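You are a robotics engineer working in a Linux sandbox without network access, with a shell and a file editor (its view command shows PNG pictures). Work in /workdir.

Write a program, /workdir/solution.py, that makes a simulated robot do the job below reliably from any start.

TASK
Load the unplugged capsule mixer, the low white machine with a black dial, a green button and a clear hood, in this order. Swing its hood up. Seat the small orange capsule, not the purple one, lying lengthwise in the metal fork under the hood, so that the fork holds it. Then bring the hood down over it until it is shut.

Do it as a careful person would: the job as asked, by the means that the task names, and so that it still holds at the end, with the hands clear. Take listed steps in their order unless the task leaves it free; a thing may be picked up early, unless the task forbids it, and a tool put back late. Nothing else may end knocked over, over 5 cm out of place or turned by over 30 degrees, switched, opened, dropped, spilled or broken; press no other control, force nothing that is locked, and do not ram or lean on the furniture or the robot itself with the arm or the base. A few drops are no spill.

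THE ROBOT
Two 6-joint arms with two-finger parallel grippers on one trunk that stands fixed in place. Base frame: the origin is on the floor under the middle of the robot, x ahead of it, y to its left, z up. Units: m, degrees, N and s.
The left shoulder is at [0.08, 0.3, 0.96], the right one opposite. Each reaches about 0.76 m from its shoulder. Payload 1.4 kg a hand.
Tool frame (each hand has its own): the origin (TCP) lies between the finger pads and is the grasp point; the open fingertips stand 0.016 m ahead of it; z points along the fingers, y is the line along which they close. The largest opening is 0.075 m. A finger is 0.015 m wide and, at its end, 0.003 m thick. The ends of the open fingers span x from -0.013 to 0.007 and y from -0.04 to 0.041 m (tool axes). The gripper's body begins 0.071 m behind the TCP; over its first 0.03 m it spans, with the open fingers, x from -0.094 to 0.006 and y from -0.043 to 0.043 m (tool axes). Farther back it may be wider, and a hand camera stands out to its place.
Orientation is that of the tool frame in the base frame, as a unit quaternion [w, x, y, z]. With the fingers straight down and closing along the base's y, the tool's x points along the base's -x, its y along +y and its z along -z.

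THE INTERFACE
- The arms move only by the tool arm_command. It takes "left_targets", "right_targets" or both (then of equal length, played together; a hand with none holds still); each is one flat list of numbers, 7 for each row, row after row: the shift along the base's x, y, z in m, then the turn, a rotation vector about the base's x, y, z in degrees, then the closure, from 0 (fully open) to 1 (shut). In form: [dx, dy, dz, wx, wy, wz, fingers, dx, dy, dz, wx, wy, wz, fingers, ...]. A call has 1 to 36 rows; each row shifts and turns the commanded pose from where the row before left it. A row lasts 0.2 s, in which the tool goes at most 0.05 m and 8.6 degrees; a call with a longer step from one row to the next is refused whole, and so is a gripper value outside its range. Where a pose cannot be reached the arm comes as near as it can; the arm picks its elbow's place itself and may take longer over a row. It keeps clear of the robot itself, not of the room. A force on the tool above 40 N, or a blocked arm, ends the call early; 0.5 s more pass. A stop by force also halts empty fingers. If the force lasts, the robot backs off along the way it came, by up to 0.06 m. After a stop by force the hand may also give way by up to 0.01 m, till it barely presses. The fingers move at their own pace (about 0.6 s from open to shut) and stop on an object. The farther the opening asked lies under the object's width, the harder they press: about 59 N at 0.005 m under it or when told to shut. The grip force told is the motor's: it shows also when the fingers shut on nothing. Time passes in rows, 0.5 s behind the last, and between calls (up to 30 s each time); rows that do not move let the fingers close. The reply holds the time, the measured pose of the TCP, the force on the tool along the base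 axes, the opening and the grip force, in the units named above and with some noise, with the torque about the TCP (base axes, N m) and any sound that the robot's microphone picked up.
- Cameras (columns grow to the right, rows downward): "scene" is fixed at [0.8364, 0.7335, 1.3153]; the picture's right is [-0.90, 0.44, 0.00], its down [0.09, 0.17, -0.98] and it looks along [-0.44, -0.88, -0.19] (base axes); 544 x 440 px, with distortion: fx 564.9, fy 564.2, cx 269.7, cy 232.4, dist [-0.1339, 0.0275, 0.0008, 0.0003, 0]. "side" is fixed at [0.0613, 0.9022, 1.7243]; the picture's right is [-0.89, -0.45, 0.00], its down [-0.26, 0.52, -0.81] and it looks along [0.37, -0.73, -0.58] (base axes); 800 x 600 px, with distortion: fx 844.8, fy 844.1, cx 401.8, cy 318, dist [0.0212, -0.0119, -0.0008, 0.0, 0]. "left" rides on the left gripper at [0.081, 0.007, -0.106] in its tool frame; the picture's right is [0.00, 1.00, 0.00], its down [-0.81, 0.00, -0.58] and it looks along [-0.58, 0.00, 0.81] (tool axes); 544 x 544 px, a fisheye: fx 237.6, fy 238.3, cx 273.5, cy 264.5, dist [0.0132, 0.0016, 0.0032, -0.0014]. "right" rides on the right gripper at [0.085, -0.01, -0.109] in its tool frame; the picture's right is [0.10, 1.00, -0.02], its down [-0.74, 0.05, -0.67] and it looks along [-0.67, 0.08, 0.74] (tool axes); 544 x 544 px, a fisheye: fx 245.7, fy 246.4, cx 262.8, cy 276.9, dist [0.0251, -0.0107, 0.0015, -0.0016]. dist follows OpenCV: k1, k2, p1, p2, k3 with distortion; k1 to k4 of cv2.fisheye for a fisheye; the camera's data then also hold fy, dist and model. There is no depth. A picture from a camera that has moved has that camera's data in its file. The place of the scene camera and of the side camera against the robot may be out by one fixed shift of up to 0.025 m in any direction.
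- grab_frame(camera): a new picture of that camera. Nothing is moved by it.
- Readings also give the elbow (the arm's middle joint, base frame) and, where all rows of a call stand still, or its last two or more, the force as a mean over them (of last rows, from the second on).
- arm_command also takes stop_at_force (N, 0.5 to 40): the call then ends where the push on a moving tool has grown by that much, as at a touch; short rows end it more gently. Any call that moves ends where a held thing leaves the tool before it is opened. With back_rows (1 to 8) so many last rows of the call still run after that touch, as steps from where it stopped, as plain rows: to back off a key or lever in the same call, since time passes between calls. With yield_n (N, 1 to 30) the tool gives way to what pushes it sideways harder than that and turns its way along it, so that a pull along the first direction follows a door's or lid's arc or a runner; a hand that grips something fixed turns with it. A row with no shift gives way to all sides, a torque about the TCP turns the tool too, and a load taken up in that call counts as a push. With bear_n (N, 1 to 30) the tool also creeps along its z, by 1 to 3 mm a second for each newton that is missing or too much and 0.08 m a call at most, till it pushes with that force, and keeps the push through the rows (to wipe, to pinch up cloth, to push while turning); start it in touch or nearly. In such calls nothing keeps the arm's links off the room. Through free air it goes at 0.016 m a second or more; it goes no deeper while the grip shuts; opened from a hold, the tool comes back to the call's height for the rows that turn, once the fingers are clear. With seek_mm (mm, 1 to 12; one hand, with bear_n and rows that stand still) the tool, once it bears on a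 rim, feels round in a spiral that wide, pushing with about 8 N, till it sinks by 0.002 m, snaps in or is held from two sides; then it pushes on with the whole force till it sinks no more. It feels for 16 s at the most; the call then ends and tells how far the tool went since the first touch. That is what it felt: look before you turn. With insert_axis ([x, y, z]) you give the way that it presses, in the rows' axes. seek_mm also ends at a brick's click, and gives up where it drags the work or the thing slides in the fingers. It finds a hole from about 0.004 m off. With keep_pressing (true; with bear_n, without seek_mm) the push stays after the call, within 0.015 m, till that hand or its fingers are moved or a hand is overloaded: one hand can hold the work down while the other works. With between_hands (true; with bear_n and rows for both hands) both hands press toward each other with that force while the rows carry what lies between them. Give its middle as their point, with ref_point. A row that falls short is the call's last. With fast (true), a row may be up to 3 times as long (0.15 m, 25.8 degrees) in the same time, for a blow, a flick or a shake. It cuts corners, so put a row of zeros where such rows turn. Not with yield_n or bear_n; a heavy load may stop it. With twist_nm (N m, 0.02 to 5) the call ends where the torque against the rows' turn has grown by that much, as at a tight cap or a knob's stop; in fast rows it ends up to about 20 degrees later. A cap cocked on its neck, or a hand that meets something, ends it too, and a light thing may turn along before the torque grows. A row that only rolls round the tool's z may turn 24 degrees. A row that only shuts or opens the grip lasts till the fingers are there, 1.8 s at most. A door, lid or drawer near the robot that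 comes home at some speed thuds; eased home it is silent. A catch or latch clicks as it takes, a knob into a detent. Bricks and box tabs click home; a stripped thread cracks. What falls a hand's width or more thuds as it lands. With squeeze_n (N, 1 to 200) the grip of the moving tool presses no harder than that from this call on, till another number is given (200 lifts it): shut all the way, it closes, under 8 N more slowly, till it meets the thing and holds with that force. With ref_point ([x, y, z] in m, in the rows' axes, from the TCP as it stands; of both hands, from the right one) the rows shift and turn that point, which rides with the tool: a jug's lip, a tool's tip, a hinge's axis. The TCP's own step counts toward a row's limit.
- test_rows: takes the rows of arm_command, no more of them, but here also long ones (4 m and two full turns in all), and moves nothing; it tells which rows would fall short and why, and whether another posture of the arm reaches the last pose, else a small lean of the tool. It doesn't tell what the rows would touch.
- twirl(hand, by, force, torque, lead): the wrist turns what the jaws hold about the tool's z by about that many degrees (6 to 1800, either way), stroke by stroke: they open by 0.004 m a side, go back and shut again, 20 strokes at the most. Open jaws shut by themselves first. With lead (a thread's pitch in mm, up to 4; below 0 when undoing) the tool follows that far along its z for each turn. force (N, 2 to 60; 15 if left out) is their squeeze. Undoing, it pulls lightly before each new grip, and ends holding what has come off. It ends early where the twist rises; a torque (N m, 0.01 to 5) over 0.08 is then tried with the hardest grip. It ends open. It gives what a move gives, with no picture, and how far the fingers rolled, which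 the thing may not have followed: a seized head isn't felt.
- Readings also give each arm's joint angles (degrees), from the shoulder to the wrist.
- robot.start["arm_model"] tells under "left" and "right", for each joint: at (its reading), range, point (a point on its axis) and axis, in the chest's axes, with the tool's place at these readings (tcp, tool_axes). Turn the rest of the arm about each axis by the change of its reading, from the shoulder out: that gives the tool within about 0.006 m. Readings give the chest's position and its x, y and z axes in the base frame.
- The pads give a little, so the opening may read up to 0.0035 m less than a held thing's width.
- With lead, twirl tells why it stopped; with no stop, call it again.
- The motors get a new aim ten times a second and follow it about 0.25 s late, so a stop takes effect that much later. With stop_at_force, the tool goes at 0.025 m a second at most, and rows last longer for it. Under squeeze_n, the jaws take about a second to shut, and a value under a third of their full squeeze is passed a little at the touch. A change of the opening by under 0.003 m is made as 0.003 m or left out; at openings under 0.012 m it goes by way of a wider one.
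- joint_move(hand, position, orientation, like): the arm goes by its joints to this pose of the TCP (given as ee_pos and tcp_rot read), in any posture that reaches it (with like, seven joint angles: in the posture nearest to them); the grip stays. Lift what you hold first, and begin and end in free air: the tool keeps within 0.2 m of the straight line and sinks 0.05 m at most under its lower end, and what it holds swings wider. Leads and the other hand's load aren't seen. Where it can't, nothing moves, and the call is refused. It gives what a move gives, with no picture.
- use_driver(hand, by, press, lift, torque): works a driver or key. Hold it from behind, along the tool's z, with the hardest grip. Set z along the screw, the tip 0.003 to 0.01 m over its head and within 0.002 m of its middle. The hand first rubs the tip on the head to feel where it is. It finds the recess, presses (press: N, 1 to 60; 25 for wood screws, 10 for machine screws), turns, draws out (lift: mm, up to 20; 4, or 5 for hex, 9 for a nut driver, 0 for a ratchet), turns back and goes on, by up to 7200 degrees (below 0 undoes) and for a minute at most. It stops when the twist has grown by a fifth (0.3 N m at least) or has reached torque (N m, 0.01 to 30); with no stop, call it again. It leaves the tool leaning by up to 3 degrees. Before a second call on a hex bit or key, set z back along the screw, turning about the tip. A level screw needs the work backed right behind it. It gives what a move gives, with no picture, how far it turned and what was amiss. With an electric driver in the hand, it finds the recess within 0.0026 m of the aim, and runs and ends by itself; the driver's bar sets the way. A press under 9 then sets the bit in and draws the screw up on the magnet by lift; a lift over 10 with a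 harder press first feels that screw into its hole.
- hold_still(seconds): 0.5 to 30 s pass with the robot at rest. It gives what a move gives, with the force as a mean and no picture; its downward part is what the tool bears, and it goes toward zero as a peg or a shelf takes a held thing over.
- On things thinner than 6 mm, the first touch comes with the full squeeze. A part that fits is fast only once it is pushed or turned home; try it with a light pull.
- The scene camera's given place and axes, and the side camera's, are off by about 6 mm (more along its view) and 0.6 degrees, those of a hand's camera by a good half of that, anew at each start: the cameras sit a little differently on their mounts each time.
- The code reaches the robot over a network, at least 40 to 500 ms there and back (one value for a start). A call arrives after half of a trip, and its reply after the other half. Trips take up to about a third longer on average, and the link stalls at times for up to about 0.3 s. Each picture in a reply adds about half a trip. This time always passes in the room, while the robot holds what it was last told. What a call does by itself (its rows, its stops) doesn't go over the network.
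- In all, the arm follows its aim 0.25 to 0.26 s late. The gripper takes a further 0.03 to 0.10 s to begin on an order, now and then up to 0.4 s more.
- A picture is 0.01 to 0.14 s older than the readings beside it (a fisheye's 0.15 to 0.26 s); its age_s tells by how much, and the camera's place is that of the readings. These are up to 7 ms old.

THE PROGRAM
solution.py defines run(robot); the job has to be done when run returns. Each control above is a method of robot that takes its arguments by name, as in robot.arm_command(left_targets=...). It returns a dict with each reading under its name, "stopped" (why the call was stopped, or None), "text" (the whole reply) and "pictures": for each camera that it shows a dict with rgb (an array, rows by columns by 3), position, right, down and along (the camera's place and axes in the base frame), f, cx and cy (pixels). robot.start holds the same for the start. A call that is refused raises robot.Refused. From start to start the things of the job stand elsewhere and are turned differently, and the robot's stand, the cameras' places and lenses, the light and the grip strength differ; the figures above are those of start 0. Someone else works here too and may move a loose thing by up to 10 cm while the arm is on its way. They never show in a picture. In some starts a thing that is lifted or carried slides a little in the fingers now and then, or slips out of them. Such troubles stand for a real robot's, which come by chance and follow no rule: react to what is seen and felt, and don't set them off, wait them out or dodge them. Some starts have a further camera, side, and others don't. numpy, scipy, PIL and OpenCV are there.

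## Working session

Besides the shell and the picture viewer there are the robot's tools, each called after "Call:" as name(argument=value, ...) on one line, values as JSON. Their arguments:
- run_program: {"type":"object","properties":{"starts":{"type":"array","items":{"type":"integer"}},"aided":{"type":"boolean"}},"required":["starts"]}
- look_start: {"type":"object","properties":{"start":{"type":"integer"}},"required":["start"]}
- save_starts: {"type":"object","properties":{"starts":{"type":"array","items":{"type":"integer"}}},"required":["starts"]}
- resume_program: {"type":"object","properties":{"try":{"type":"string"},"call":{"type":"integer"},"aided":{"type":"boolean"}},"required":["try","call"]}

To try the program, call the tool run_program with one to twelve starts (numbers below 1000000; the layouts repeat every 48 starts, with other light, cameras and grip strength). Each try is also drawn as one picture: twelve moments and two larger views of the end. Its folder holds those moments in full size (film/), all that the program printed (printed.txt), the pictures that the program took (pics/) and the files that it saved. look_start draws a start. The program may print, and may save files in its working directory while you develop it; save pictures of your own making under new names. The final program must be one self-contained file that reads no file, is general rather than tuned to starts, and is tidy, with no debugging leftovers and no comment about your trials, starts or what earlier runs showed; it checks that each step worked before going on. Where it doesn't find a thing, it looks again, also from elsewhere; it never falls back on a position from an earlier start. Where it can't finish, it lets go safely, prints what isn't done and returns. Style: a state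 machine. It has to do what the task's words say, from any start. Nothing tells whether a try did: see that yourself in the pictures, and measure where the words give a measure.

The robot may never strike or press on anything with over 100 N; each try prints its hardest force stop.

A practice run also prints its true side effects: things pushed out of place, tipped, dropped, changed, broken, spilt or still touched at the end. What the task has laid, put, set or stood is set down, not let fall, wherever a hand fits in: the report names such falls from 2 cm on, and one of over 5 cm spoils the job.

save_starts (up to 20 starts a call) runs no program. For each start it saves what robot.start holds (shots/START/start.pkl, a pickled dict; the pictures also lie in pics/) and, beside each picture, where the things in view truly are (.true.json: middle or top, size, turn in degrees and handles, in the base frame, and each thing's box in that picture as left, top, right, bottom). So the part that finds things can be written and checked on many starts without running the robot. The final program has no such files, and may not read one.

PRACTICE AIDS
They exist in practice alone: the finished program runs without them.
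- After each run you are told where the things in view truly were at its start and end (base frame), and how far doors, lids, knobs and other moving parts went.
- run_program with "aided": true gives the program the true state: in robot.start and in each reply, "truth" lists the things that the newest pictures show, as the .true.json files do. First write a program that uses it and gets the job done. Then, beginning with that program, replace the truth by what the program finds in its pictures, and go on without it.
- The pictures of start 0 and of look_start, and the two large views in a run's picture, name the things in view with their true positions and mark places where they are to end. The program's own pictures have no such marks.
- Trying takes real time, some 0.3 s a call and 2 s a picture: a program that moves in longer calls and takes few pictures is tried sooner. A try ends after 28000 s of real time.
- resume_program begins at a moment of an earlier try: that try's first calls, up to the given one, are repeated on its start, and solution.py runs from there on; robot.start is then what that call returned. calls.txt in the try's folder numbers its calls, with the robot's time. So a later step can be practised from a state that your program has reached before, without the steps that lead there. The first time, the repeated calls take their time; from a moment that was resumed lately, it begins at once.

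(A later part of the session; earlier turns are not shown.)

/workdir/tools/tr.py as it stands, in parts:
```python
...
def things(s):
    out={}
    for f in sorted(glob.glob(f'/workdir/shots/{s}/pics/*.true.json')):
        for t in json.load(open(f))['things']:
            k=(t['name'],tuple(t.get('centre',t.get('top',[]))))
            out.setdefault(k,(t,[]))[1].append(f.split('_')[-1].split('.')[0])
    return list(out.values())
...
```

View /workdir/pics/m.png

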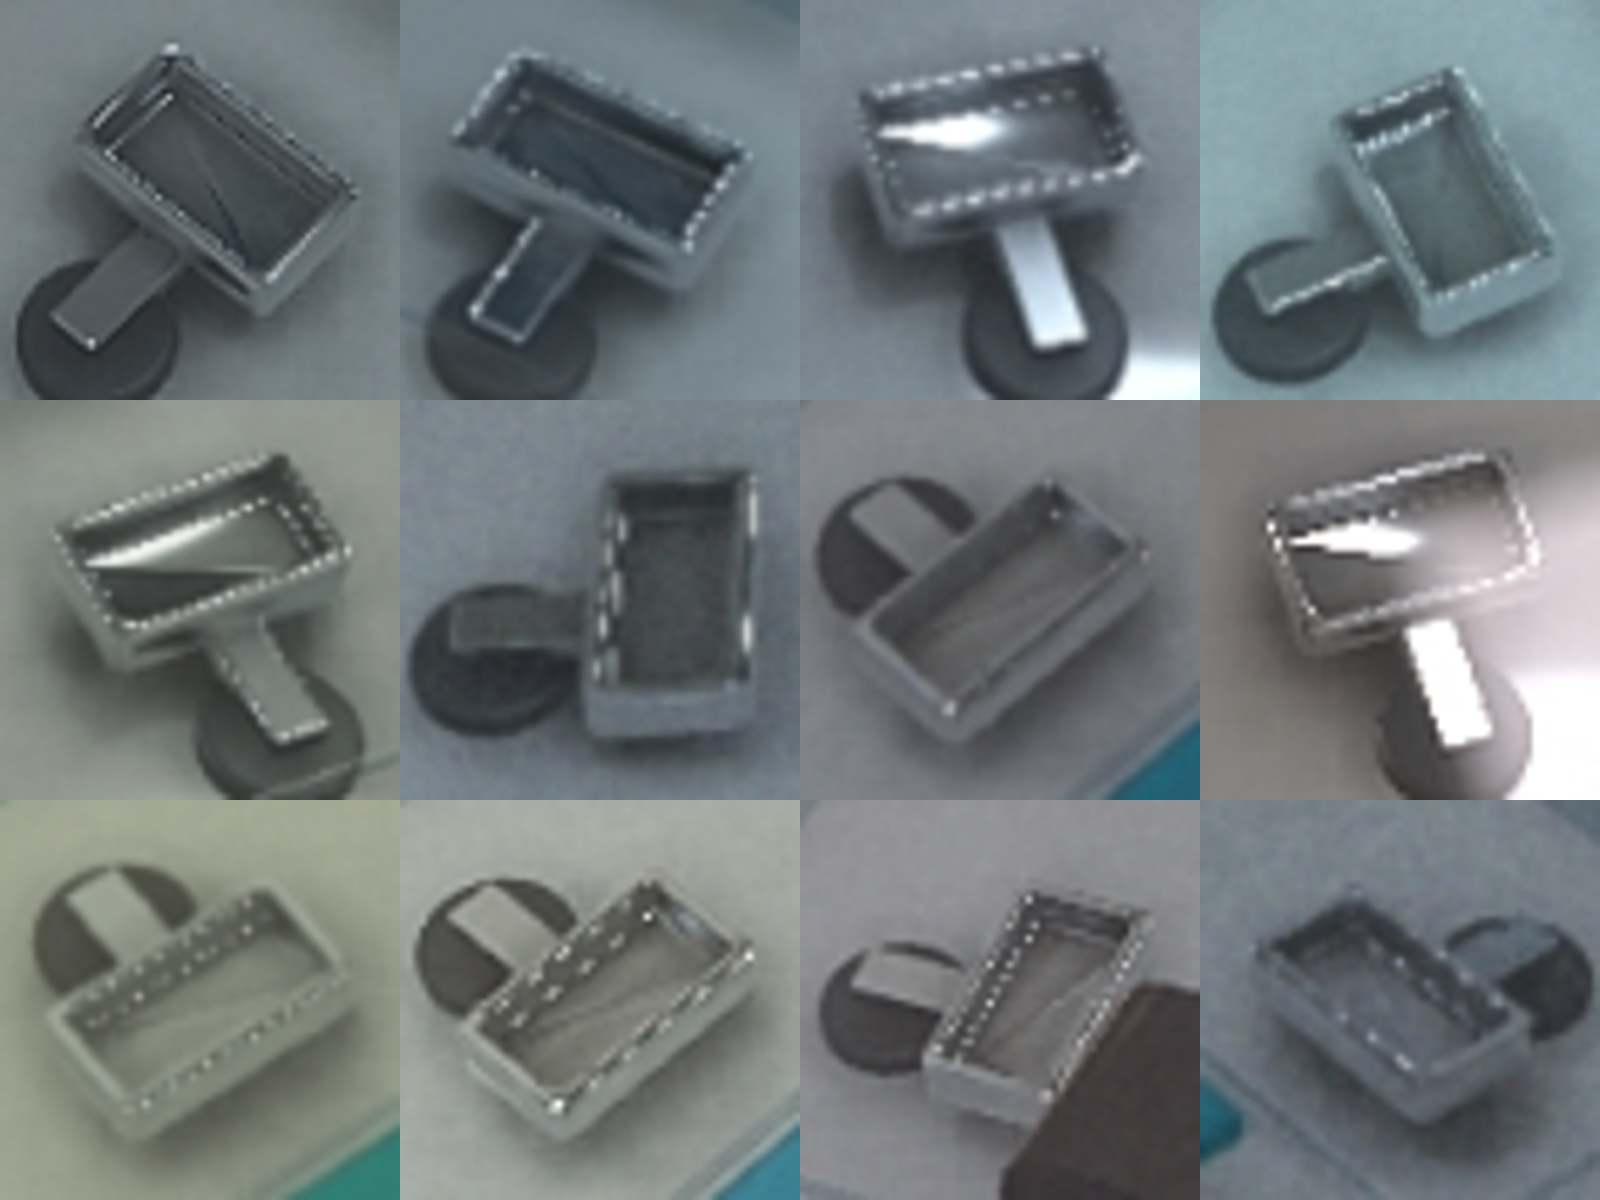

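```bash
cd /workdir; mkdir -p dev; cat > dev/base0.py <<'E'
import numpy as np, cv2, pickle, time
from scipy.spatial.transform import Rotation as Rot
np.set_printoptions(precision=4,suppress=True,linewidth=200)
def rotv(v): return cv2.Rodrigues(np.asarray(v,float))[0]
def logr(R): return Rot.from_matrix(R).as_rotvec()
def quat2R(q): return Rot.from_quat([q[1],q[2],q[3],q[0]]).as_matrix()
def R2quat(R):
    x,y,z,w=Rot.from_matrix(R).as_quat(); return [w,x,y,z]
DOWN=np.diag([-1.,1,-1])
def toolR(az,tilt,roll=0):
    a,t,r=np.radians([az,tilt,roll])
    return rotv([0,0,a])@rotv([0,-t,0])@DOWN@rotv([0,0,r])
class Kin:
    def __init__(s,start,hand):
        m=start['arm_model'][hand]; I=[0,1,3,4,5,6]
        c=np.array(start['chest position'])
        s.at=np.radians(np.array(m['at'])[I]); s.rng=np.radians(np.array(m['range'])[I])
        s.pt=np.array(m['point'])[I]+c; s.ax=np.array(m['axis'])[I]; s.ax/=np.linalg.norm(s.ax,axis=1)[:,None]
        s.tcp=np.array(m['tcp'])+c; s.R0=np.array(m['tool_axes']).T
    def fk(s,q):
        R=np.eye(3); t=np.zeros(3); P=[];A=[]
        for i in range(6):
            p=R@s.pt[i]+t; a=R@s.ax[i]; P.append(p);A.append(a)
            D=rotv(a*(q[i]-s.at[i])); R=D@R; t=D@(t-p)+p
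        return R@s.tcp+t,R@s.R0,np.array(P),np.array(A)
    def ik(s,p,R,q=None,n=60):
        q=s.at.copy() if q is None else q.copy()
        for _ in range(n):
            x,Q,P,A=s.fk(q); e=np.r_[p-x,0.2*cv2.Rodrigues(R@Q.T)[0].ravel()]
            if np.linalg.norm(e)<1e-4: break
            J=np.r_[np.cross(A,x-P).T,0.2*A.T]
            d=np.linalg.solve(J.T@J+1e-4*np.eye(6),J.T@e); d*=min(1,0.3/np.abs(d).max())
            q=np.clip(q+d,s.rng[:,0],s.rng[:,1]); q[2]=max(q[2],np.radians(16))
        return q,np.linalg.norm(e)
LOG=[]
class Bot:
    def __init__(s,robot):
        s.r=robot; s.last=robot.start; s.truth={}; s.note(robot.start,'start')
        s.cmd={h:s.pose(h) for h in('left','right')}; s.grip={h:1-s.last[h+'_grip_width']/0.075 for h in('left','right')}
        s.kin={h:Kin(robot.start,h) for h in('left','right')} if 'arm_model' in robot.start else None
    def note(s,r,tag):
        if 'left_ee_pos' in r: s.last=r
        LOG.append((tag,r))
        return r
    def pose(s,h): return np.array(s.last[h+'_ee_pos']),quat2R(s.last[h+'_tcp_rot'])
    def rows(s,h,way,grip=None,v=0.03,w=7):
        p0,R0=s.cmd[h]; g=float(np.clip(s.grip[h] if grip is None else grip,0,1)); rows=[]
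        for p,R in way:
            p=np.array(p,float); d=p-p0; rv=np.degrees(logr(R@R0.T)); n=max(1,int(np.ceil(max(np.linalg.norm(d)/v,np.linalg.norm(rv)/w))))
            rows+=[list(d/n)+list(rv/n)+[g]]*n; p0,R0=p,R
        s.cmd[h]=(p0,R0); s.grip[h]=g
        return rows
    def go(s,h,p=None,R=None,grip=None,v=0.03,w=7,still=0,way=None,**k):
        if way is None: way=[(s.cmd[h][0] if p is None else p,s.cmd[h][1] if R is None else R)]
        rows=s.rows(h,way,grip,v,w); rows+=[[0]*6+[s.grip[h]]]*still
        for i in range(0,len(rows),36):
            r=s.note(s.r.arm_command(**{h+'_targets':[float(x) for row in rows[i:i+36] for x in row]},**k),'go')
            if r['stopped']: break
        x,Q=s.pose(h)
        print('%.1f'%r['t'],h,'cmd',s.cmd[h][0],'err',(1000*(x-s.cmd[h][0])).round(1),np.degrees(logr(Q@s.cmd[h][1].T)).round(1),'F',r[h+'_wrist_force'],'w',r[h+'_grip_width'],r[h+'_gripper_force'],'q',r[h+'_joint angles'],r['stopped'],[l for l in r['text'].split('\n') if not l.startswith(('left_','right_','t:','chest'))])
        return r
    def pic(s,c,tag=''):
        return s.note(s.r.grab_frame(camera=c),'pic '+c+' '+tag)
def dump():
    pickle.dump(LOG,open('log.pkl','wb'))
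def tget(r,name):
    T=r.get('truth'); T=T['things'] if isinstance(T,dict) else T
    return [t for t in T if t['name']==name]
E
cat > dev/reach.py <<'E'
exec(open('/workdir/dev/base0.py').read())
st=pickle.load(open('/workdir/shots/0/start.pkl','rb'))
K=Kin(st,'right')
print(K.R0, quat2R(st['right_tcp_rot']))
for z in(0.87,0.985,1.1):
  print('z',z)
  for tilt in(0,15,30,40,45,50,60,75,90):
    out=[]
    for az,roll in((0,0),(15,0),(30,0),(45,0),(60,0),(90,0),(0,30),(0,60),(0,90)):
        q=None;best=0
        for d in np.arange(0.44,0.82,0.005):
            q,e=K.ik(np.array([0.06+d,-0.3,z]),toolR(az,tilt,roll),q)
            if e<5e-4 and q[2]>np.radians(25): best=d
        out.append(round(float(best),3))
    print(tilt,out)
E
python3 dev/reach.py
cat > dev/e1.py <<'E'
def run(robot):
    b=Bot(robot)
    try:
        print(robot.start.keys()); print([m for m in dir(robot) if not m.startswith('_')])
        m=tget(robot.start,'capsule mixer')[0]; yaw=m['yaw']+90
        F=np.array(tget(robot.start,'mixer fork inside')[0]['top']); M=rotv([0,0,np.radians(yaw)])
        r=b.go('left',[0.36,0.3,1.1]); print(r.keys(), r.get('pictures',{}).keys()); print(r['text'])
        b.go('left',still=2); b.go('left',still=2)
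        b.go('right',[0.36,-0.3,1.1])
        b.go('left',[0.42,0.2,1.13],toolR(-10,20)); r=b.pic('left'); print(r.keys()); print(r['text'])
        b.go('right',[0.42,-0.25,1.13],toolR(10,20)); b.pic('right')
        b.go('left',F+M@[-0.10,0,0.15],toolR(yaw,45)); b.pic('left')
        b.go('left',F+M@[-0.04,0,0.13],toolR(yaw,50),grip=0.6); b.pic('left'); b.pic('side'); b.pic('scene')
        b.go('left',F+M@[-0.13,0,0.12],toolR(yaw,70),grip=1)
        b.go('left',F+M@[-0.13,0,0.06],toolR(yaw,70),grip=1); b.pic('left'); b.pic('side'); b.pic('scene')
        c=[t for t in tget(robot.start,'cement capsule') if t['yaw']!=m['yaw']][0]
        b.go('right',np.array(c['centre'])+[0,0,0.12],toolR(0,35)); b.pic('right')
        b.go('right',np.array(c['centre'])+[0.02,0,0.04],toolR(0,35)); b.pic('right'); b.pic('side'); b.pic('scene')
        print(robot.test_rows(right_targets=[0.15,0,0,0,0,0,0])['text'])
    finally: dump()
E
cat dev/base0.py dev/e1.py > solution.py
```

```text
[[-0.9998 -0.011  -0.0143]
 [-0.0111  0.9999  0.0064]
 [ 0.0142  0.0066 -0.9999]] [[-0.9999 -0.01   -0.014 ]
 [-0.01    0.9999  0.0059]
 [ 0.014   0.0061 -0.9999]]
z 0.87
0 [0.465, 0.465, 0.47, 0.475, 0.485, 0.505, 0.47, 0.485, 0.505]
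15 [0.53, 0.525, 0.525, 0.52, 0.515, 0.505, 0.535, 0.55, 0.57]
30 [0.595, 0.59, 0.58, 0.57, 0.55, 0.5, 0.6, 0.615, 0.635]
40 [0.635, 0.635, 0.62, 0.6, 0.57, 0.49, 0.64, 0.655, 0.675]
45 [0.66, 0.655, 0.64, 0.615, 0.58, 0.485, 0.665, 0.675, 0.695]
50 [0.68, 0.67, 0.655, 0.63, 0.59, 0.47, 0.68, 0.695, 0.71]
60 [0.715, 0.705, 0.69, 0.655, 0.61, 0.0, 0.715, 0.725, 0.735]
75 [0.75, 0.745, 0.725, 0.695, 0.645, 0.0, 0.755, 0.755, 0.76]
90 [0.77, 0.76, 0.74, 0.71, 0.67, 0.0, 0.77, 0.765, 0.76]
z 0.985
0 [0.0, 0.0, 0.0, 0.0, 0.0, 0.0, 0.0, 0.0, 0.0]
15 [0.475, 0.475, 0.47, 0.465, 0.455, 0.0, 0.48, 0.5, 0.525]
30 [0.545, 0.545, 0.535, 0.52, 0.5, 0.0, 0.55, 0.57, 0.595]
40 [0.595, 0.59, 0.575, 0.55, 0.52, 0.0, 0.6, 0.615, 0.64]
45 [0.62, 0.61, 0.595, 0.57, 0.535, 0.0, 0.625, 0.64, 0.66]
50 [0.64, 0.635, 0.62, 0.59, 0.545, 0.0, 0.645, 0.66, 0.68]
60 [0.685, 0.675, 0.66, 0.625, 0.57, 0.0, 0.69, 0.7, 0.715]
75 [0.735, 0.73, 0.71, 0.675, 0.62, 0.0, 0.74, 0.745, 0.755]
90 [0.765, 0.76, 0.74, 0.705, 0.665, 0.0, 0.765, 0.77, 0.77]
z 1.1
0 [0.0, 0.0, 0.0, 0.0, 0.0, 0.0, 0.0, 0.0, 0.0]
15 [0.0, 0.0, 0.0, 0.0, 0.0, 0.0, 0.0, 0.0, 0.0]
30 [0.455, 0.455, 0.0, 0.0, 0.0, 0.0, 0.465, 0.485, 0.515]
40 [0.51, 0.505, 0.49, 0.465, 0.0, 0.0, 0.52, 0.54, 0.57]
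45 [0.54, 0.535, 0.515, 0.485, 0.0, 0.0, 0.55, 0.57, 0.595]
50 [0.57, 0.56, 0.545, 0.51, 0.45, 0.0, 0.575, 0.595, 0.62]
60 [0.62, 0.615, 0.595, 0.555, 0.495, 0.0, 0.63, 0.645, 0.665]
75 [0.69, 0.685, 0.66, 0.625, 0.56, 0.0, 0.695, 0.705, 0.72]
90 [0.735, 0.73, 0.71, 0.675, 0.635, 0.0, 0.74, 0.745, 0.75]
```

Call:
run_program(starts=[0], aided=true)

```text
start 0: the program ran to its end; ended at 34 s after 26 calls; force stops 1, the hardest at 40 N; side effects: the hand isn't clear of mixer hood; picture: runs/004_start0/film.png
truly, at the start (base frame, m): mixer hood middle [0.641, 0.138, 0.996], turned to -0.0 degrees (shut 0.0, open 100.0); cement capsule middle [0.576, -0.273, 0.87], turned 85.0 degrees; mixer fork inside top [0.641, 0.138, 0.97], turned -87.0 degrees; mixer time dial middle [0.526, 0.184, 0.909], turned to 0.0 degrees (shut 0.0, open 140.0); mixer start button middle [0.54, 0.072, 0.909], slid to -0.0 (shut 0.0, open 0.003); capsule mixer middle [0.64, 0.138, 0.913], turned -87.0 degrees; cement capsule middle [0.698, -0.326, 0.87], turned -87.0 degrees; mixer fork middle [0.644, 0.139, 0.971], slid to 0.0 (shut -0.005, open 0.005); root canal top drawer middle [0.67, 0.32, 0.729], slid to 0.0 (shut 0.0, open 0.36); composite syringe middle [0.704, 0.425, 0.871], turned -87.0 degrees; brace top drawer middle [0.703, -0.244, 0.729], slid to -0.0 (shut 0.0, open 0.36); dappen dish middle [0.775, -0.274, 0.877], turned -87.0 degrees; root canal third drawer middle [0.67, 0.32, 0.591], slid to 0.0 (shut 0.0, open 0.36); control vial middle [0.817, 0.379, 0.893], turned -87.0 degrees; brace third drawer middle [0.703, -0.244, 0.591], slid to 0.0 (shut 0.0, open 0.36); capsule mixer cord middle [0.814, 0.171, 0.886]
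truly, at the end (base frame, m): mixer hood middle [0.642, 0.138, 0.996], turned to -0.0 degrees (shut 0.0, open 100.0); cement capsule middle [0.661, -0.291, 0.87], turned 86.0 degrees; mixer fork inside top [0.641, 0.138, 0.97], turned -87.0 degrees; mixer fork middle [0.644, 0.139, 0.971], slid to 0.0 (shut -0.005, open 0.005); cement capsule middle [0.698, -0.326, 0.87], turned -87.0 degrees; mixer start button middle [0.541, 0.072, 0.909], slid to -0.0 (shut 0.0, open 0.003); mixer time dial middle [0.526, 0.184, 0.909], turned to 0.0 degrees (shut 0.0, open 140.0); capsule mixer middle [0.64, 0.138, 0.913], turned -87.0 degrees; dappen dish middle [0.775, -0.274, 0.877], turned -87.0 degrees; brace top drawer middle [0.703, -0.244, 0.729], slid to -0.0 (shut 0.0, open 0.36); rinse cup middle [0.849, -0.34, 0.904], turned -87.0 degrees; composite test block middle [0.86, -0.189, 0.871], turned -82.0 degrees; capsule mixer cord middle [0.814, 0.171, 0.886]; rinse cup middle [0.835, -0.451, 0.904], turned -87.0 degrees; brace third drawer middle [0.703, -0.244, 0.591], slid to 0.0 (shut 0.0, open 0.36); composite test block middle [0.854, -0.089, 0.871], turned -82.0 degrees
truly, parts that move: mixer hood turns from 0 (shut) to 100 (open) degrees: -0 at the start, -0 to -0 on the way, -0 at the end; mixer time dial turns from 0 (shut) to 140 (open) degrees: 0 at the start, 0 to 0 on the way, 0 at the end; mixer start button slides from 0 (shut) to 3 (open) mm: -0 at the start, -0 to -0 on the way, -0 at the end; mixer fork slides from -5 (shut) to 5 (open) mm: 0 at the start, 0 to 0 on the way, 0 at the end; root canal top drawer slides from 0 (shut) to 360 (open) mm: 0 at the start, 0 to 0 on the way, 0 at the end; brace top drawer slides from 0 (shut) to 360 (open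) mm: -0 at the start, -0 to -0 on the way, -0 at the end; root canal third drawer slides from 0 (shut) to 360 (open) mm: 0 at the start, 0 to 0 on the way, 0 at the end; brace third drawer slides from 0 (shut) to 360 (open) mm: 0 at the start, 0 to 0 on the way, 0 at the end
he tool's z of: [120.0, -120.0]"]
9.6 left cmd [0.42 0.2  1.13] err [ 11.3  -0.2 -81.6] [-0.1  0.4 -0. ] F [6.3, -1.4, 4.3] w 0.075 0.2 q [15.3, 19.0, 0.0, 66.3, 75.1, 91.7, 4.9] None ["left joints allow a turn about the tool's z of: [130.0, -110.0]"]
dict_keys(['stopped', 'text', 'taken', 'truth', 'pictures'])
taken
12.3 right cmd [ 0.42 -0.25  1.13] err [ 12.   -0.6 -92.5] [-0.2  1.3 -0.3] F [-4.0, -1.1, -4.7] w 0.075 0.0 q [7.5, 16.9, 0.0, 71.6, 72.9, 89.3, -2.0] None ["right joints allow a turn about the tool's z of: [120.0, -120.0]"]
15.2 left cmd [0.5411 0.1328 1.12  ] err [  9.9   1.  -78.5] [ 0.1  0.4 -0.3] F [1.8, -0.9, 2.5] w 0.075 0.1 q [22.8, 28.1, 0.0, 63.4, 46.8, 107.6, 18.6] None ["left joints allow a turn about the tool's z of: [140.0, -100.0]"]
17.7 left cmd [0.6011 0.1359 1.1   ] err [-27.6  -4.1 -59.5] [ 1.2  4.4 -2.6] F [-20.3, 3.8, 4.8] w 0.03 0.1 q [22.0, 33.0, 0.0, 56.9, 47.0, 106.6, 15.1] None ["left joints allow a turn about the tool's z of: [130.0, -100.0]"]
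21.9 left cmd [0.5112 0.1312 1.09  ] err [ 24.9  -4.5 -48.2] [-3.  -5.6  0.7] F [4.8, -1.9, 5.1] w 0.0 45.1 q [28.6, 8.6, 0.0, 112.2, -13.9, 120.1, 12.0] None ["left joints allow a turn about the tool's z of: [130.0, -100.0]"]
23.3 left cmd [0.5112 0.1312 1.03  ] err [ 35.2 -10.7   6.8] [ -7.8 -14.5   0.5] F [-0.5, -0.7, 10.6] w 0.0 45.2 q [28.6, 11.2, 0.0, 119.1, -33.6, 120.1, 12.0] None ["left joints allow a turn about the tool's z of: [130.0, -100.0]"]
28.2 right cmd [ 0.576 -0.273  0.99 ] err [  8.7   2.6 -81.4] [ 0.  -0.2  0.7] F [-4.6, -0.2, 0.8] w 0.075 0.1 q [3.6, 35.9, 0.0, 77.8, 31.2, 91.7, 2.4] None ["right joints allow a turn about the tool's z of: [110.0, -120.0]"]
30.8 right cmd [ 0.596 -0.273  0.91 ] err [  2.7   5.2 -35.5] [ 0.2 -0.7  0.8] F [4.4, -0.7, 2.3] w 0.075 0.2 q [3.7, 40.5, 0.0, 78.4, 25.4, 91.6, 2.4] stopped in row 3 (right hand): the force on the tool passed its limit at 40 N (the readings are from after the stop); the commanded pose is now the measured one ["right joints allow a turn about the tool's z of: [110.0, -120.0]", 'stops so far: 1, the hardest at 40 N', 'stopped in row 3 (right hand): the force on the tool passed its limit at 40 N (the readings are from after the stop); the commanded pose is now the measured one']
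right hand would fall short: row 1 (row 1: the arm is stretched; short by 0.066 m and 0.0 degrees; no clear posture reaches the last pose from here; it does with the tool turned by [0.0, -30.0, 0.0] degrees about the base axes)
```

```bash
cd /workdir; ls runs/004_start0 runs/004_start0/pics; head -c 5000 runs/004_start0/printed.txt; head -c 1200 runs/004_start0/calls.txt
```

```text
runs/004_start0:
calls.txt
film
film.png
log.pkl
pics
printed.txt
solution.py

runs/004_start0/pics:
000_left.json
000_left.png
000_right.json
000_right.png
000_scene.json
000_scene.png
000_side.json
000_side.png
007_left.json
007_left.png
010_right.json
010_right.png
012_left.json
012_left.png
015_left.json
015_left.png
016_side.json
016_side.png
017_scene.json
017_scene.png
020_left.json
020_left.png
021_side.json
021_side.png
022_scene.json
022_scene.png
024_right.json
024_right.png
027_right.json
027_right.png
028_side.json
028_side.png
029_scene.json
029_scene.png
dict_keys(['stopped', 'text', 't', 'left_ee_pos', 'left_tcp_rot', 'left_wrist_force', 'left_torque', 'left_grip_width', 'left_gripper_force', 'left_joint angles', 'left_elbow', 'right_ee_pos', 'right_tcp_rot', 'right_wrist_force', 'right_torque', 'right_grip_width', 'right_gripper_force', 'right_joint angles', 'right_elbow', 'chest position', 'chest axes', 'truth', 'pictures', 'arm_model'])
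['Refused', 'start']
2.1 left cmd [0.36 0.3  1.1 ] err [ 27.2   1.2 -88.2] [-0.1 -2.5 -0.2] F [-1.5, 1.5, -4.2] w 0.075 0.1 q [0.0, 20.4, 0.0, 72.7, 84.2, 90.3, -0.2] None ['left hand out of reach, approached as far as the arm can: row 6 (row 6: joint 4 at its end (1 is at the shoulder); short by 0.026 m and 0.0 degrees)', "left joints allow a turn about the tool's z of: [120.0, -120.0]"]
dict_keys(['stopped', 'text', 't', 'left_ee_pos', 'left_tcp_rot', 'left_wrist_force', 'left_torque', 'left_grip_width', 'left_gripper_force', 'left_joint angles', 'left_elbow', 'left hand out of reach, approached as far as the arm can', 'right_ee_pos', 'right_tcp_rot', 'right_wrist_force', 'right_torque', 'right_grip_width', 'right_gripper_force', 'right_joint angles', 'right_elbow', "left joints allow a turn about the tool's z of", 'chest position', 'chest axes', 'truth', 'pictures']) dict_keys([])
t: 2.1
left_ee_pos: [0.3872, 0.3012, 1.0118]
left_tcp_rot: [0.024, 0.002, 1.0, 0.002]
left_wrist_force: [-1.5, 1.5, -4.2]
left_torque: [-0.01, -0.46, -0.06]
left_grip_width: 0.075
left_gripper_force: 0.1
left_joint angles: [0.0, 20.4, 0.0, 72.7, 84.2, 90.3, -0.2]
left_elbow: [0.172, 0.3001, 1.207]
left hand out of reach, approached as far as the arm can: row 6 (row 6: joint 4 at its end (1 is at the shoulder); short by 0.026 m and 0.0 degrees)
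right_ee_pos: [0.3938, -0.2969, 0.8842]
right_tcp_rot: [-0.007, -0.006, 1.0, 0.003]
right_wrist_force: [-0.2, 0.4, -0.2]
right_torque: [0.01, 0.0, 0.03]
right_grip_width: 0.075
right_gripper_force: 0.1
right_joint angles: [0.4, 26.9, 0.0, 93.4, 60.6, 89.6, -0.3]
right_elbow: [0.199, -0.2988, 1.1961]
left joints allow a turn about the tool's z of: [120.0, -120.0]
chest position: [-0.0, -0.0001, 0.9601]
chest axes: [[1.0, 0.0, 0.0], [0.0, 1.0, 0.0], [0.0, 0.0, 1.0]]
3.7 left cmd [0.36 0.3  1.1 ] err [ 27.2   1.2 -88.2] [-0.1 -2.5 -0.2] F [-2.0, 0.7, -4.9] w 0.075 0.0 q [0.0, 20.4, 0.0, 72.7, 84.2, 90.3, -0.2] None ["left joints allow a turn about the tool's z of: [120.0, -120.0]"]
5.3 left cmd [0.36 0.3  1.1 ] err [ 27.2   1.2 -88.2] [-0.1 -2.5 -0.2] F [-1.1, 1.5, -4.1] w 0.075 0.2 q [0.0, 20.4, 0.0, 72.7, 84.2, 90.3, -0.2] None ["left joints allow a turn about the tool's z of: [120.0, -120.0]"]
7.5 right cmd [ 0.36 -0.3   1.1 ] err [ 14.8   3.6 -89.9] [-0.   0.6  0.2] F [7.7, -0.5, 2.5] w 0.075 0.0 q [0.5, 21.3, 0.0, 72.5, 87.5, 89.6, -0.3] None ['right hand out of reach, approached as far as the arm can: row 5 (row 5: joint 4 at its end (1 is at the shoulder); short by 0.006 m and 0.0 degrees)', "right joints allow a turn about the tool's z of: [120.0, -120.0]"]
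9.6 left cmd [0.42 0.2  1.13] err [ 11.3  -0.2 -81.6] [-0.1  0.4 -0. ] F [6.3, -1.4, 4.3] w 0.075 0.2 q [15.3, 19.0, 0.0, 66.3, 75.1, 91.7, 4.9] None ["left joints allow a turn about the tool's z of: [130.0, -110.0]"]
dict_keys(['stopped', 'text', 'taken', 'truth', 'pictures'])
taken
12.3 right cmd [ 0.42 -0.25  1.13] err [ 12.   -0.6 -92.5] [-0.2  1.3 -0.3] F [-4.0, -1.1, -4.7] w 0.075 0.0 q [7.5, 16.9, 0.0, 71.6, 72.9, 89.3, -2.0] None ["right joints allow a turn about the tool's z of: [120.0, -120.0]"]
15.2 left cmd [0.5411 0.1328 1.12  ] err [  9.9   1.  -78.5] [ 0.1  0.4 -0.3] F [1.8, -0.9, 2.5] w 0.075 0.1 q [22.8, 28.1, 0.0, 63.4, 46.8, 107.6, 18.6] None ["left joints allow a turn about the tool's z of: [140.0, -100.0]"]
17.7 left cmd [0.6011 0.1359 1.1   ] err [-27.6  -4.1 -59.5] [ 1.2  4.4 -2.6] F [-20.3, 3.8, 4.8] w 0.03 0.1 q [22.0, 33.0, 0.0, 56.9, 47.0, 106.6, 15.1] None ["left joints allow a turn about the tool's z of: [130.0, -100.0]"]
21.9 left cmd [0.5112 0.1312 1.09  ] err [ 24.9  -4.5 -48.2] [-3.  -5.6  0.7] F [4.8, -1.9, 5.1] w 0.0 45.1 q [28.6, 8.6, 0.0, 112.2, -13.9, 120.1, 12.0] None ["left joints allow a turn about the tool's z of: [130.0, -100.0]"]
23.3 left cmd [0.5112 0.1312 1.03  ] err [ 35.2 -10.7   6.8] [ -7.8 -14.5   0.5] F [-0.5, -0.7, 10.6] w 0.0 45.2 q [28.6, 11.2, 0.0, 119.1, -33.6, 120.1, 12.0] None ["left joints allow a turn about the tool's z of: [130.0, -100.0]"]
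28.2 right cmd [ 0.576 -0.273  0.99 ] err [  8.7   2.6 -81.4] [ 0.  -0.2  0.7] F [-4.6, -0.2, 0.8] w 0.075 0.1 q [3.6, 35.9, 0.0, 77.8, 31.2, 91.7, 2.4] None ["right joints allow a turn about the tool's z of: [110.0, -120.0]"]
30.8 right cmd [ 0.596 -0.273  0.91 ] err [  2.7   5.2 -35.5] [ 0.2 -0.7  0.8] F [4.4, -0.7, 2.3] w 0.075 0.2 q [3.7, 40.5, 0.0, 78.4, 25.4, 91.6, 2.4] stopped in row 3 (right hand): the force on the tool passed its limit at 40 N (the readings are from after the stop); the commanded pose is now the measured one ["right joint1 2.1 s arm_command
2 3.7 s arm_command
3 5.3 s arm_command
4 7.5 s arm_command
5 9.6 s arm_command
6 10.2 s grab_frame
7 12.3 s arm_command
8 12.9 s grab_frame
9 15.2 s arm_command
10 15.8 s grab_frame
11 17.7 s arm_command
12 18.3 s grab_frame
13 19.1 s grab_frame
14 19.8 s grab_frame
15 21.9 s arm_command
16 23.3 s arm_command
17 23.9 s grab_frame
18 24.6 s grab_frame
19 25.4 s grab_frame
20 28.2 s arm_command
21 28.9 s grab_frame
22 30.8 s arm_command
23 31.3 s grab_frame
24 32.1 s grab_frame
25 32.9 s grab_frame
26 33.7 s test_rows
```

View /workdir/runs/004_start0/film.png

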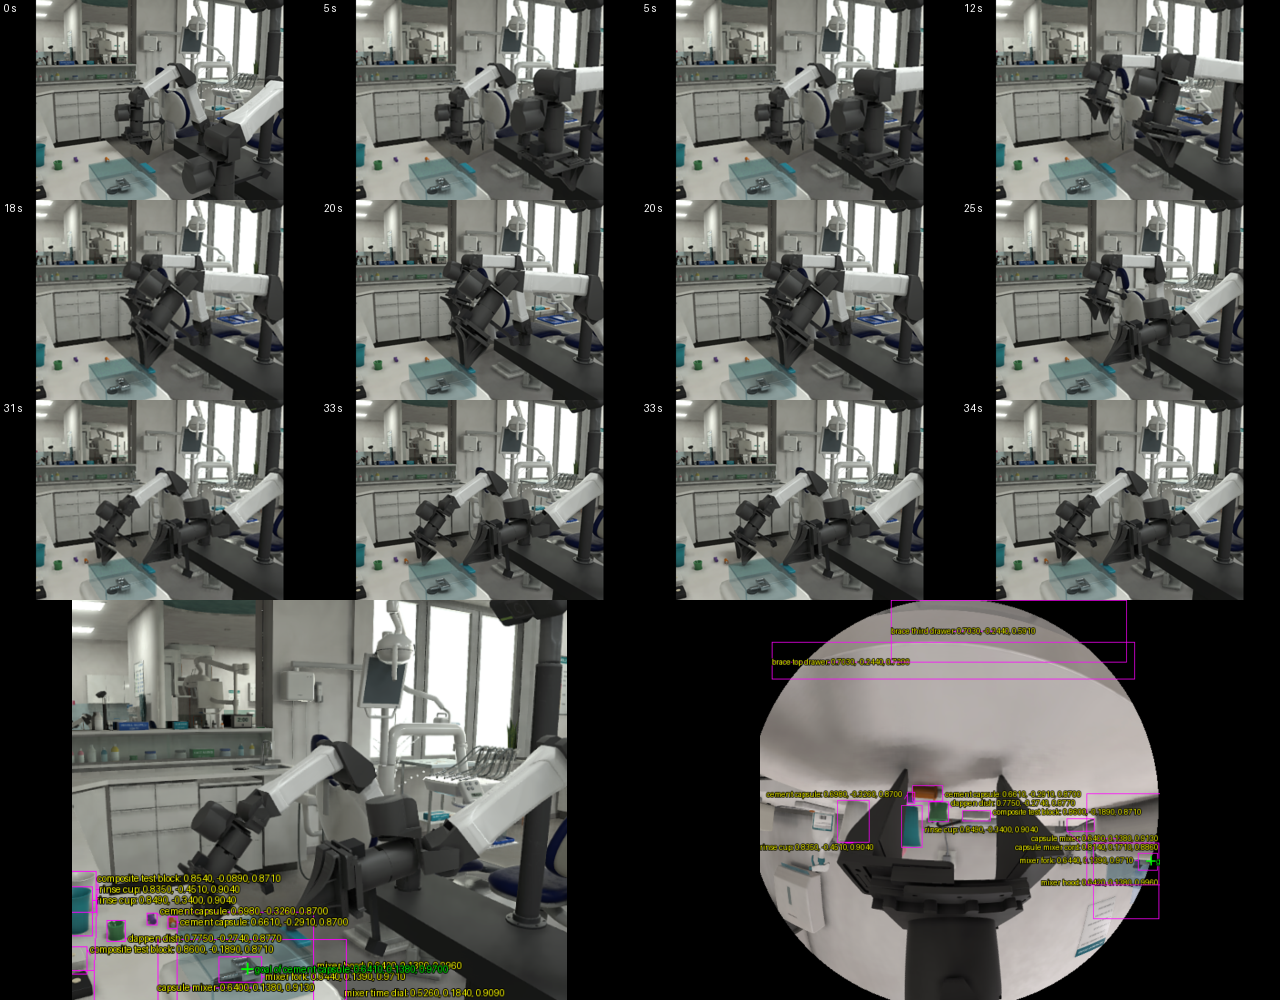

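```bash
cd /workdir; python3 - <<'E'
import pickle
L=pickle.load(open('runs/004_start0/log.pkl','rb'))
for tag,r in L:
    print(tag,r.get('t'),r.get('right_ee_pos'),[t['centre'] for t in r['truth'] if t['name']=='cement capsule'])
from PIL import Image
fs=['007_left','010_right','012_left','020_left','024_right','027_right']
M=Image.new('RGB',(1632,1088))
for k,f in enumerate(fs): M.paste(Image.open(f'runs/004_start0/pics/{f}.png').rotate(180),(k%3*544,k//3*544))
M.save('pics/m.png')
E
```

```text
start 0.0 [0.3938, -0.2971, 0.8842] [[0.576, -0.273, 0.87], [0.698, -0.326, 0.87]]
go 2.1 [0.3938, -0.2969, 0.8842] [[0.576, -0.273, 0.87], [0.698, -0.326, 0.87]]
go 3.7 [0.3938, -0.2969, 0.8842] [[0.576, -0.273, 0.87], [0.698, -0.326, 0.87]]
go 5.3 [0.3938, -0.2969, 0.8842] [[0.576, -0.273, 0.87], [0.698, -0.326, 0.87]]
go 7.5 [0.3748, -0.2964, 1.0101] [[0.576, -0.273, 0.87], [0.698, -0.326, 0.87]]
go 9.6 [0.3747, -0.2971, 1.0106] [[0.576, -0.273, 0.87], [0.698, -0.326, 0.87]]
pic left  None None [[0.576, -0.273, 0.87], [0.698, -0.326, 0.87]]
go 12.3 [0.432, -0.2506, 1.0375] [[0.576, -0.273, 0.87], [0.698, -0.326, 0.87]]
pic right  None None [[0.576, -0.273, 0.87], [0.698, -0.326, 0.87]]
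go 15.2 [0.4319, -0.2501, 1.0376] [[0.576, -0.273, 0.87], [0.698, -0.326, 0.87]]
pic left  None None [[0.576, -0.273, 0.87], [0.698, -0.326, 0.87]]
go 17.7 [0.4319, -0.2501, 1.0376] [[0.576, -0.273, 0.87], [0.698, -0.326, 0.87]]
pic left  None None [[0.576, -0.273, 0.87], [0.698, -0.326, 0.87]]
pic side  None None [[0.576, -0.273, 0.87], [0.698, -0.326, 0.87]]
pic scene  None None [[0.576, -0.273, 0.87], [0.698, -0.326, 0.87]]
go 21.9 [0.4319, -0.2501, 1.0376] [[0.576, -0.273, 0.87], [0.698, -0.326, 0.87]]
go 23.3 [0.4319, -0.2501, 1.0376] [[0.576, -0.273, 0.87], [0.698, -0.326, 0.87]]
pic left  None None [[0.576, -0.273, 0.87], [0.698, -0.326, 0.87]]
pic side  None None [[0.576, -0.273, 0.87], [0.698, -0.326, 0.87]]
pic scene  None None [[0.576, -0.273, 0.87], [0.698, -0.326, 0.87]]
go 28.2 [0.5847, -0.2704, 0.9086] [[0.624, -0.283, 0.87], [0.698, -0.326, 0.87]]
pic right  None None [[0.661, -0.291, 0.87], [0.698, -0.326, 0.87]]
go 30.8 [0.5987, -0.2678, 0.8745] [[0.661, -0.291, 0.87], [0.698, -0.326, 0.87]]
pic right  None None [[0.661, -0.291, 0.87], [0.698, -0.326, 0.87]]
pic side  None None [[0.661, -0.291, 0.87], [0.698, -0.326, 0.87]]
pic scene  None None [[0.661, -0.291, 0.87], [0.698, -0.326, 0.87]]
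```

View /workdir/pics/m.png

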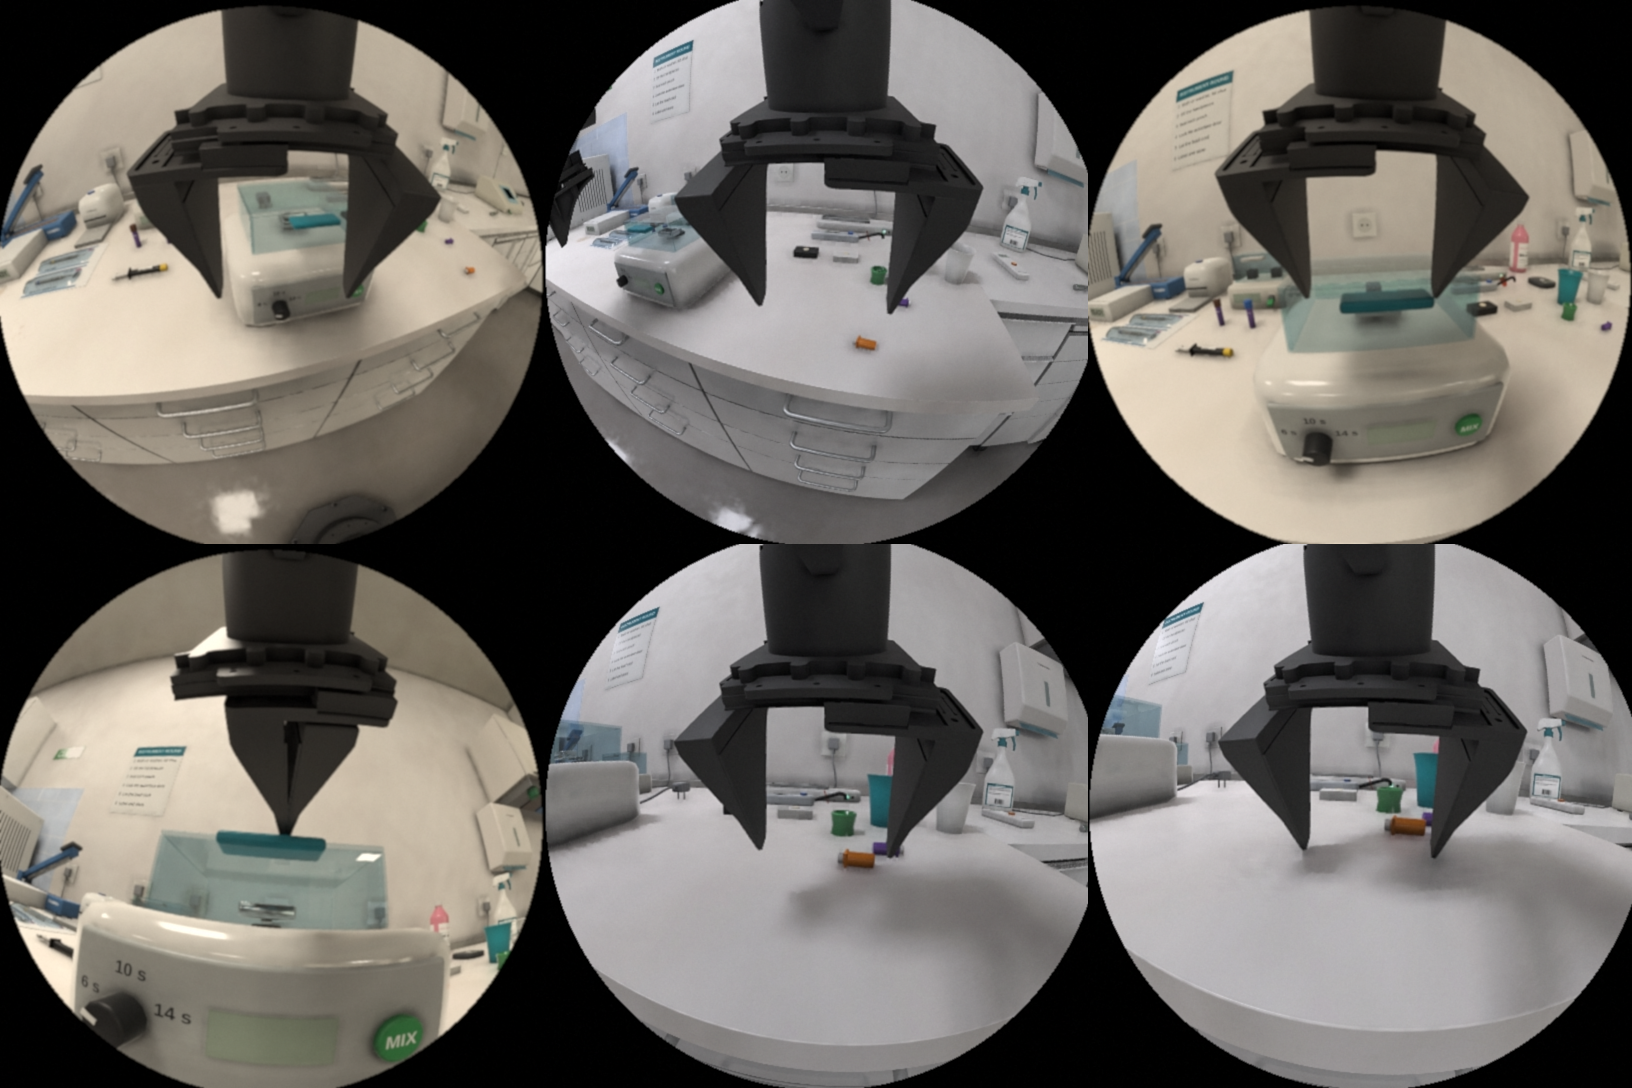

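```bash
cd /workdir; cat > dev/cam0.py <<'E'
class Cam:
    def __init__(s,p):
        s.rgb=p['rgb']; s.c=np.array(p['position'],float); R=np.array([p['right'],p['down'],p['along']],float).T
        u,_,v=np.linalg.svd(R); s.R=u@v
        s.f=np.array([p['f'],p.get('fy',p['f'])]); s.pp=np.array([p['cx'],p['cy']]); s.d=np.array(p['dist']); s.fish=p['model']=='fisheye'
    def projc(s,X):
        if s.fish:
            r=np.hypot(X[...,0],X[...,1])+1e-12; t=np.arctan2(r,X[...,2]); k=s.d
            td=t*(1+t**2*(k[0]+t**2*(k[1]+t**2*(k[2]+t**2*k[3]))))
            return X[...,:2]*(td/r)[...,None]*s.f+s.pp
        x=X[...,0]/X[...,2]; y=X[...,1]/X[...,2]; r2=x*x+y*y; k1,k2,p1,p2,k3=s.d; a=1+r2*(k1+r2*(k2+r2*k3))
        return np.stack([x*a+2*p1*x*y+p2*(r2+2*x*x),y*a+p1*(r2+2*y*y)+2*p2*x*y],-1)*s.f+s.pp
    def proj(s,P): return s.projc((np.asarray(P,float)-s.c)@s.R)
    def rayc(s,uv):
        m=(np.asarray(uv,float)-s.pp)/s.f
        if s.fish:
            td=np.linalg.norm(m,axis=-1)+1e-12; t=td.copy(); k=s.d
            for _ in range(8): t=td/(1+t**2*(k[0]+t**2*(k[1]+t**2*(k[2]+t**2*k[3]))))
            return np.concatenate([m*(np.sin(t)/td)[...,None],np.cos(t)[...,None]],-1)
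        x=cv2.undistortPoints(m.reshape(-1,1,2),np.eye(3),s.d).reshape(m.shape); X=np.concatenate([x,np.ones(x.shape[:-1]+(1,))],-1)
        return X/np.linalg.norm(X,axis=-1,keepdims=True)
    def ray(s,uv): return s.rayc(uv)@s.R.T
E
python3 - <<'E'
exec(open('dev/base0.py').read()); exec(open('dev/cam0.py').read())
import sys; sys.path.insert(0,'tools'); from tr import things
o=[]
for s in range(48):
    T=[t for t,c in things(s)]; m=[t for t in T if t['name']=='capsule mixer'][0]; a=np.radians(m['yaw']+90); R=rotv([0,0,a])
    h=[t for t in T if t['name']=='brace top drawer'][0]
    oc=[c for c in T if c['name']=='cement capsule' and c['yaw']!=m['yaw']][0]
    hh=R.T@(np.array(h['handles'][0])-m['centre']); cc=R.T@(np.array(oc['centre'])-m['centre'])
    o.append((s,*hh[:2].round(3),(cc[0]-hh[0]).round(3)))
print(np.array(o).T)
L=pickle.load(open('runs/004_start0/log.pkl','rb'))
ims=[]
for tag,r in L:
    if tag.startswith(('pic left','pic right')):
        c=Cam(list(r['pictures'].values())[0]); im=cv2.resize(c.rgb,None,fx=2,fy=2,interpolation=cv2.INTER_CUBIC)
        h=tag.split()[1]
        for t in r['truth']:
            for p in t.get('handles',[t.get('centre',t.get('top'))]):
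                u=c.proj(p)*2+.5; cv2.drawMarker(im,tuple(u.round().astype(int)),(255,0,0),cv2.MARKER_CROSS,9)
            if 'box' in t and t['name'] in('cement capsule','mixer start button'): cv2.rectangle(im,tuple(2*np.array(t['box'][:2])),tuple(2*np.array(t['box'][2:])),(0,0,255))
        p=np.array(last[h+'_ee_pos']);R=quat2R(last[h+'_tcp_rot']);w=last[h+'_grip_width']
        for sg in(-1,1):
            for q in([0,sg*w/2,0],[0,sg*w/2,0.016]): cv2.drawMarker(im,tuple((c.proj(p+R@q)*2).round().astype(int)),(0,255,0),cv2.MARKER_CROSS,7)
        ims.append(im[::-1,::-1][300:1000,100:1000])
    elif 'left_ee_pos' in r: last=r
cv2.imwrite('pics/m.png',np.vstack([np.hstack(ims[:2]),np.hstack([ims[2],ims[5]])])[...,::-1])
E
```

```text
[[ 0.     1.     2.     3.     4.     5.     6.     7.     8.     9.    10.    11.    12.    13.    14.    15.    16.    17.    18.    19.    20.    21.    22.    23.    24.    25.    26.    27.
  28.    29.    30.    31.    32.    33.    34.    35.    36.    37.    38.    39.    40.    41.    42.    43.    44.    45.    46.    47.   ]
 [-0.161 -0.164 -0.162 -0.162 -0.165 -0.165 -0.162 -0.163 -0.163 -0.163 -0.163 -0.164 -0.166 -0.166 -0.164 -0.163 -0.16  -0.165 -0.165 -0.163 -0.164 -0.16  -0.166 -0.163 -0.163 -0.161 -0.164 -0.162
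  -0.161 -0.165 -0.162 -0.161 -0.163 -0.161 -0.16  -0.163 -0.16  -0.163 -0.161 -0.163 -0.16  -0.163 -0.164 -0.165 -0.162 -0.163 -0.162 -0.16 ]
 [-0.386 -0.385 -0.385 -0.386 -0.384 -0.384 -0.385 -0.386 -0.385 -0.385 -0.385 -0.384 -0.384 -0.385 -0.384 -0.385 -0.386 -0.383 -0.384 -0.386 -0.384 -0.386 -0.384 -0.386 -0.384 -0.385 -0.385 -0.385
  -0.386 -0.384 -0.385 -0.386 -0.385 -0.386 -0.385 -0.384 -0.386 -0.385 -0.386 -0.386 -0.386 -0.384 -0.384 -0.384 -0.386 -0.386 -0.386 -0.387]
 [ 0.076  0.09   0.141  0.116  0.101  0.086  0.069  0.016  0.132  0.236  0.109  0.179  0.053  0.236  0.092  0.121  0.074  0.192  0.199  0.054  0.191  0.043  0.199  0.09   0.215  0.205  0.161  0.041
   0.159  0.121  0.138  0.182  0.186  0.224  0.115  0.082  0.121  0.107  0.21   0.192  0.076  0.176  0.079  0.112  0.17   0.13   0.135  0.19 ]]
```

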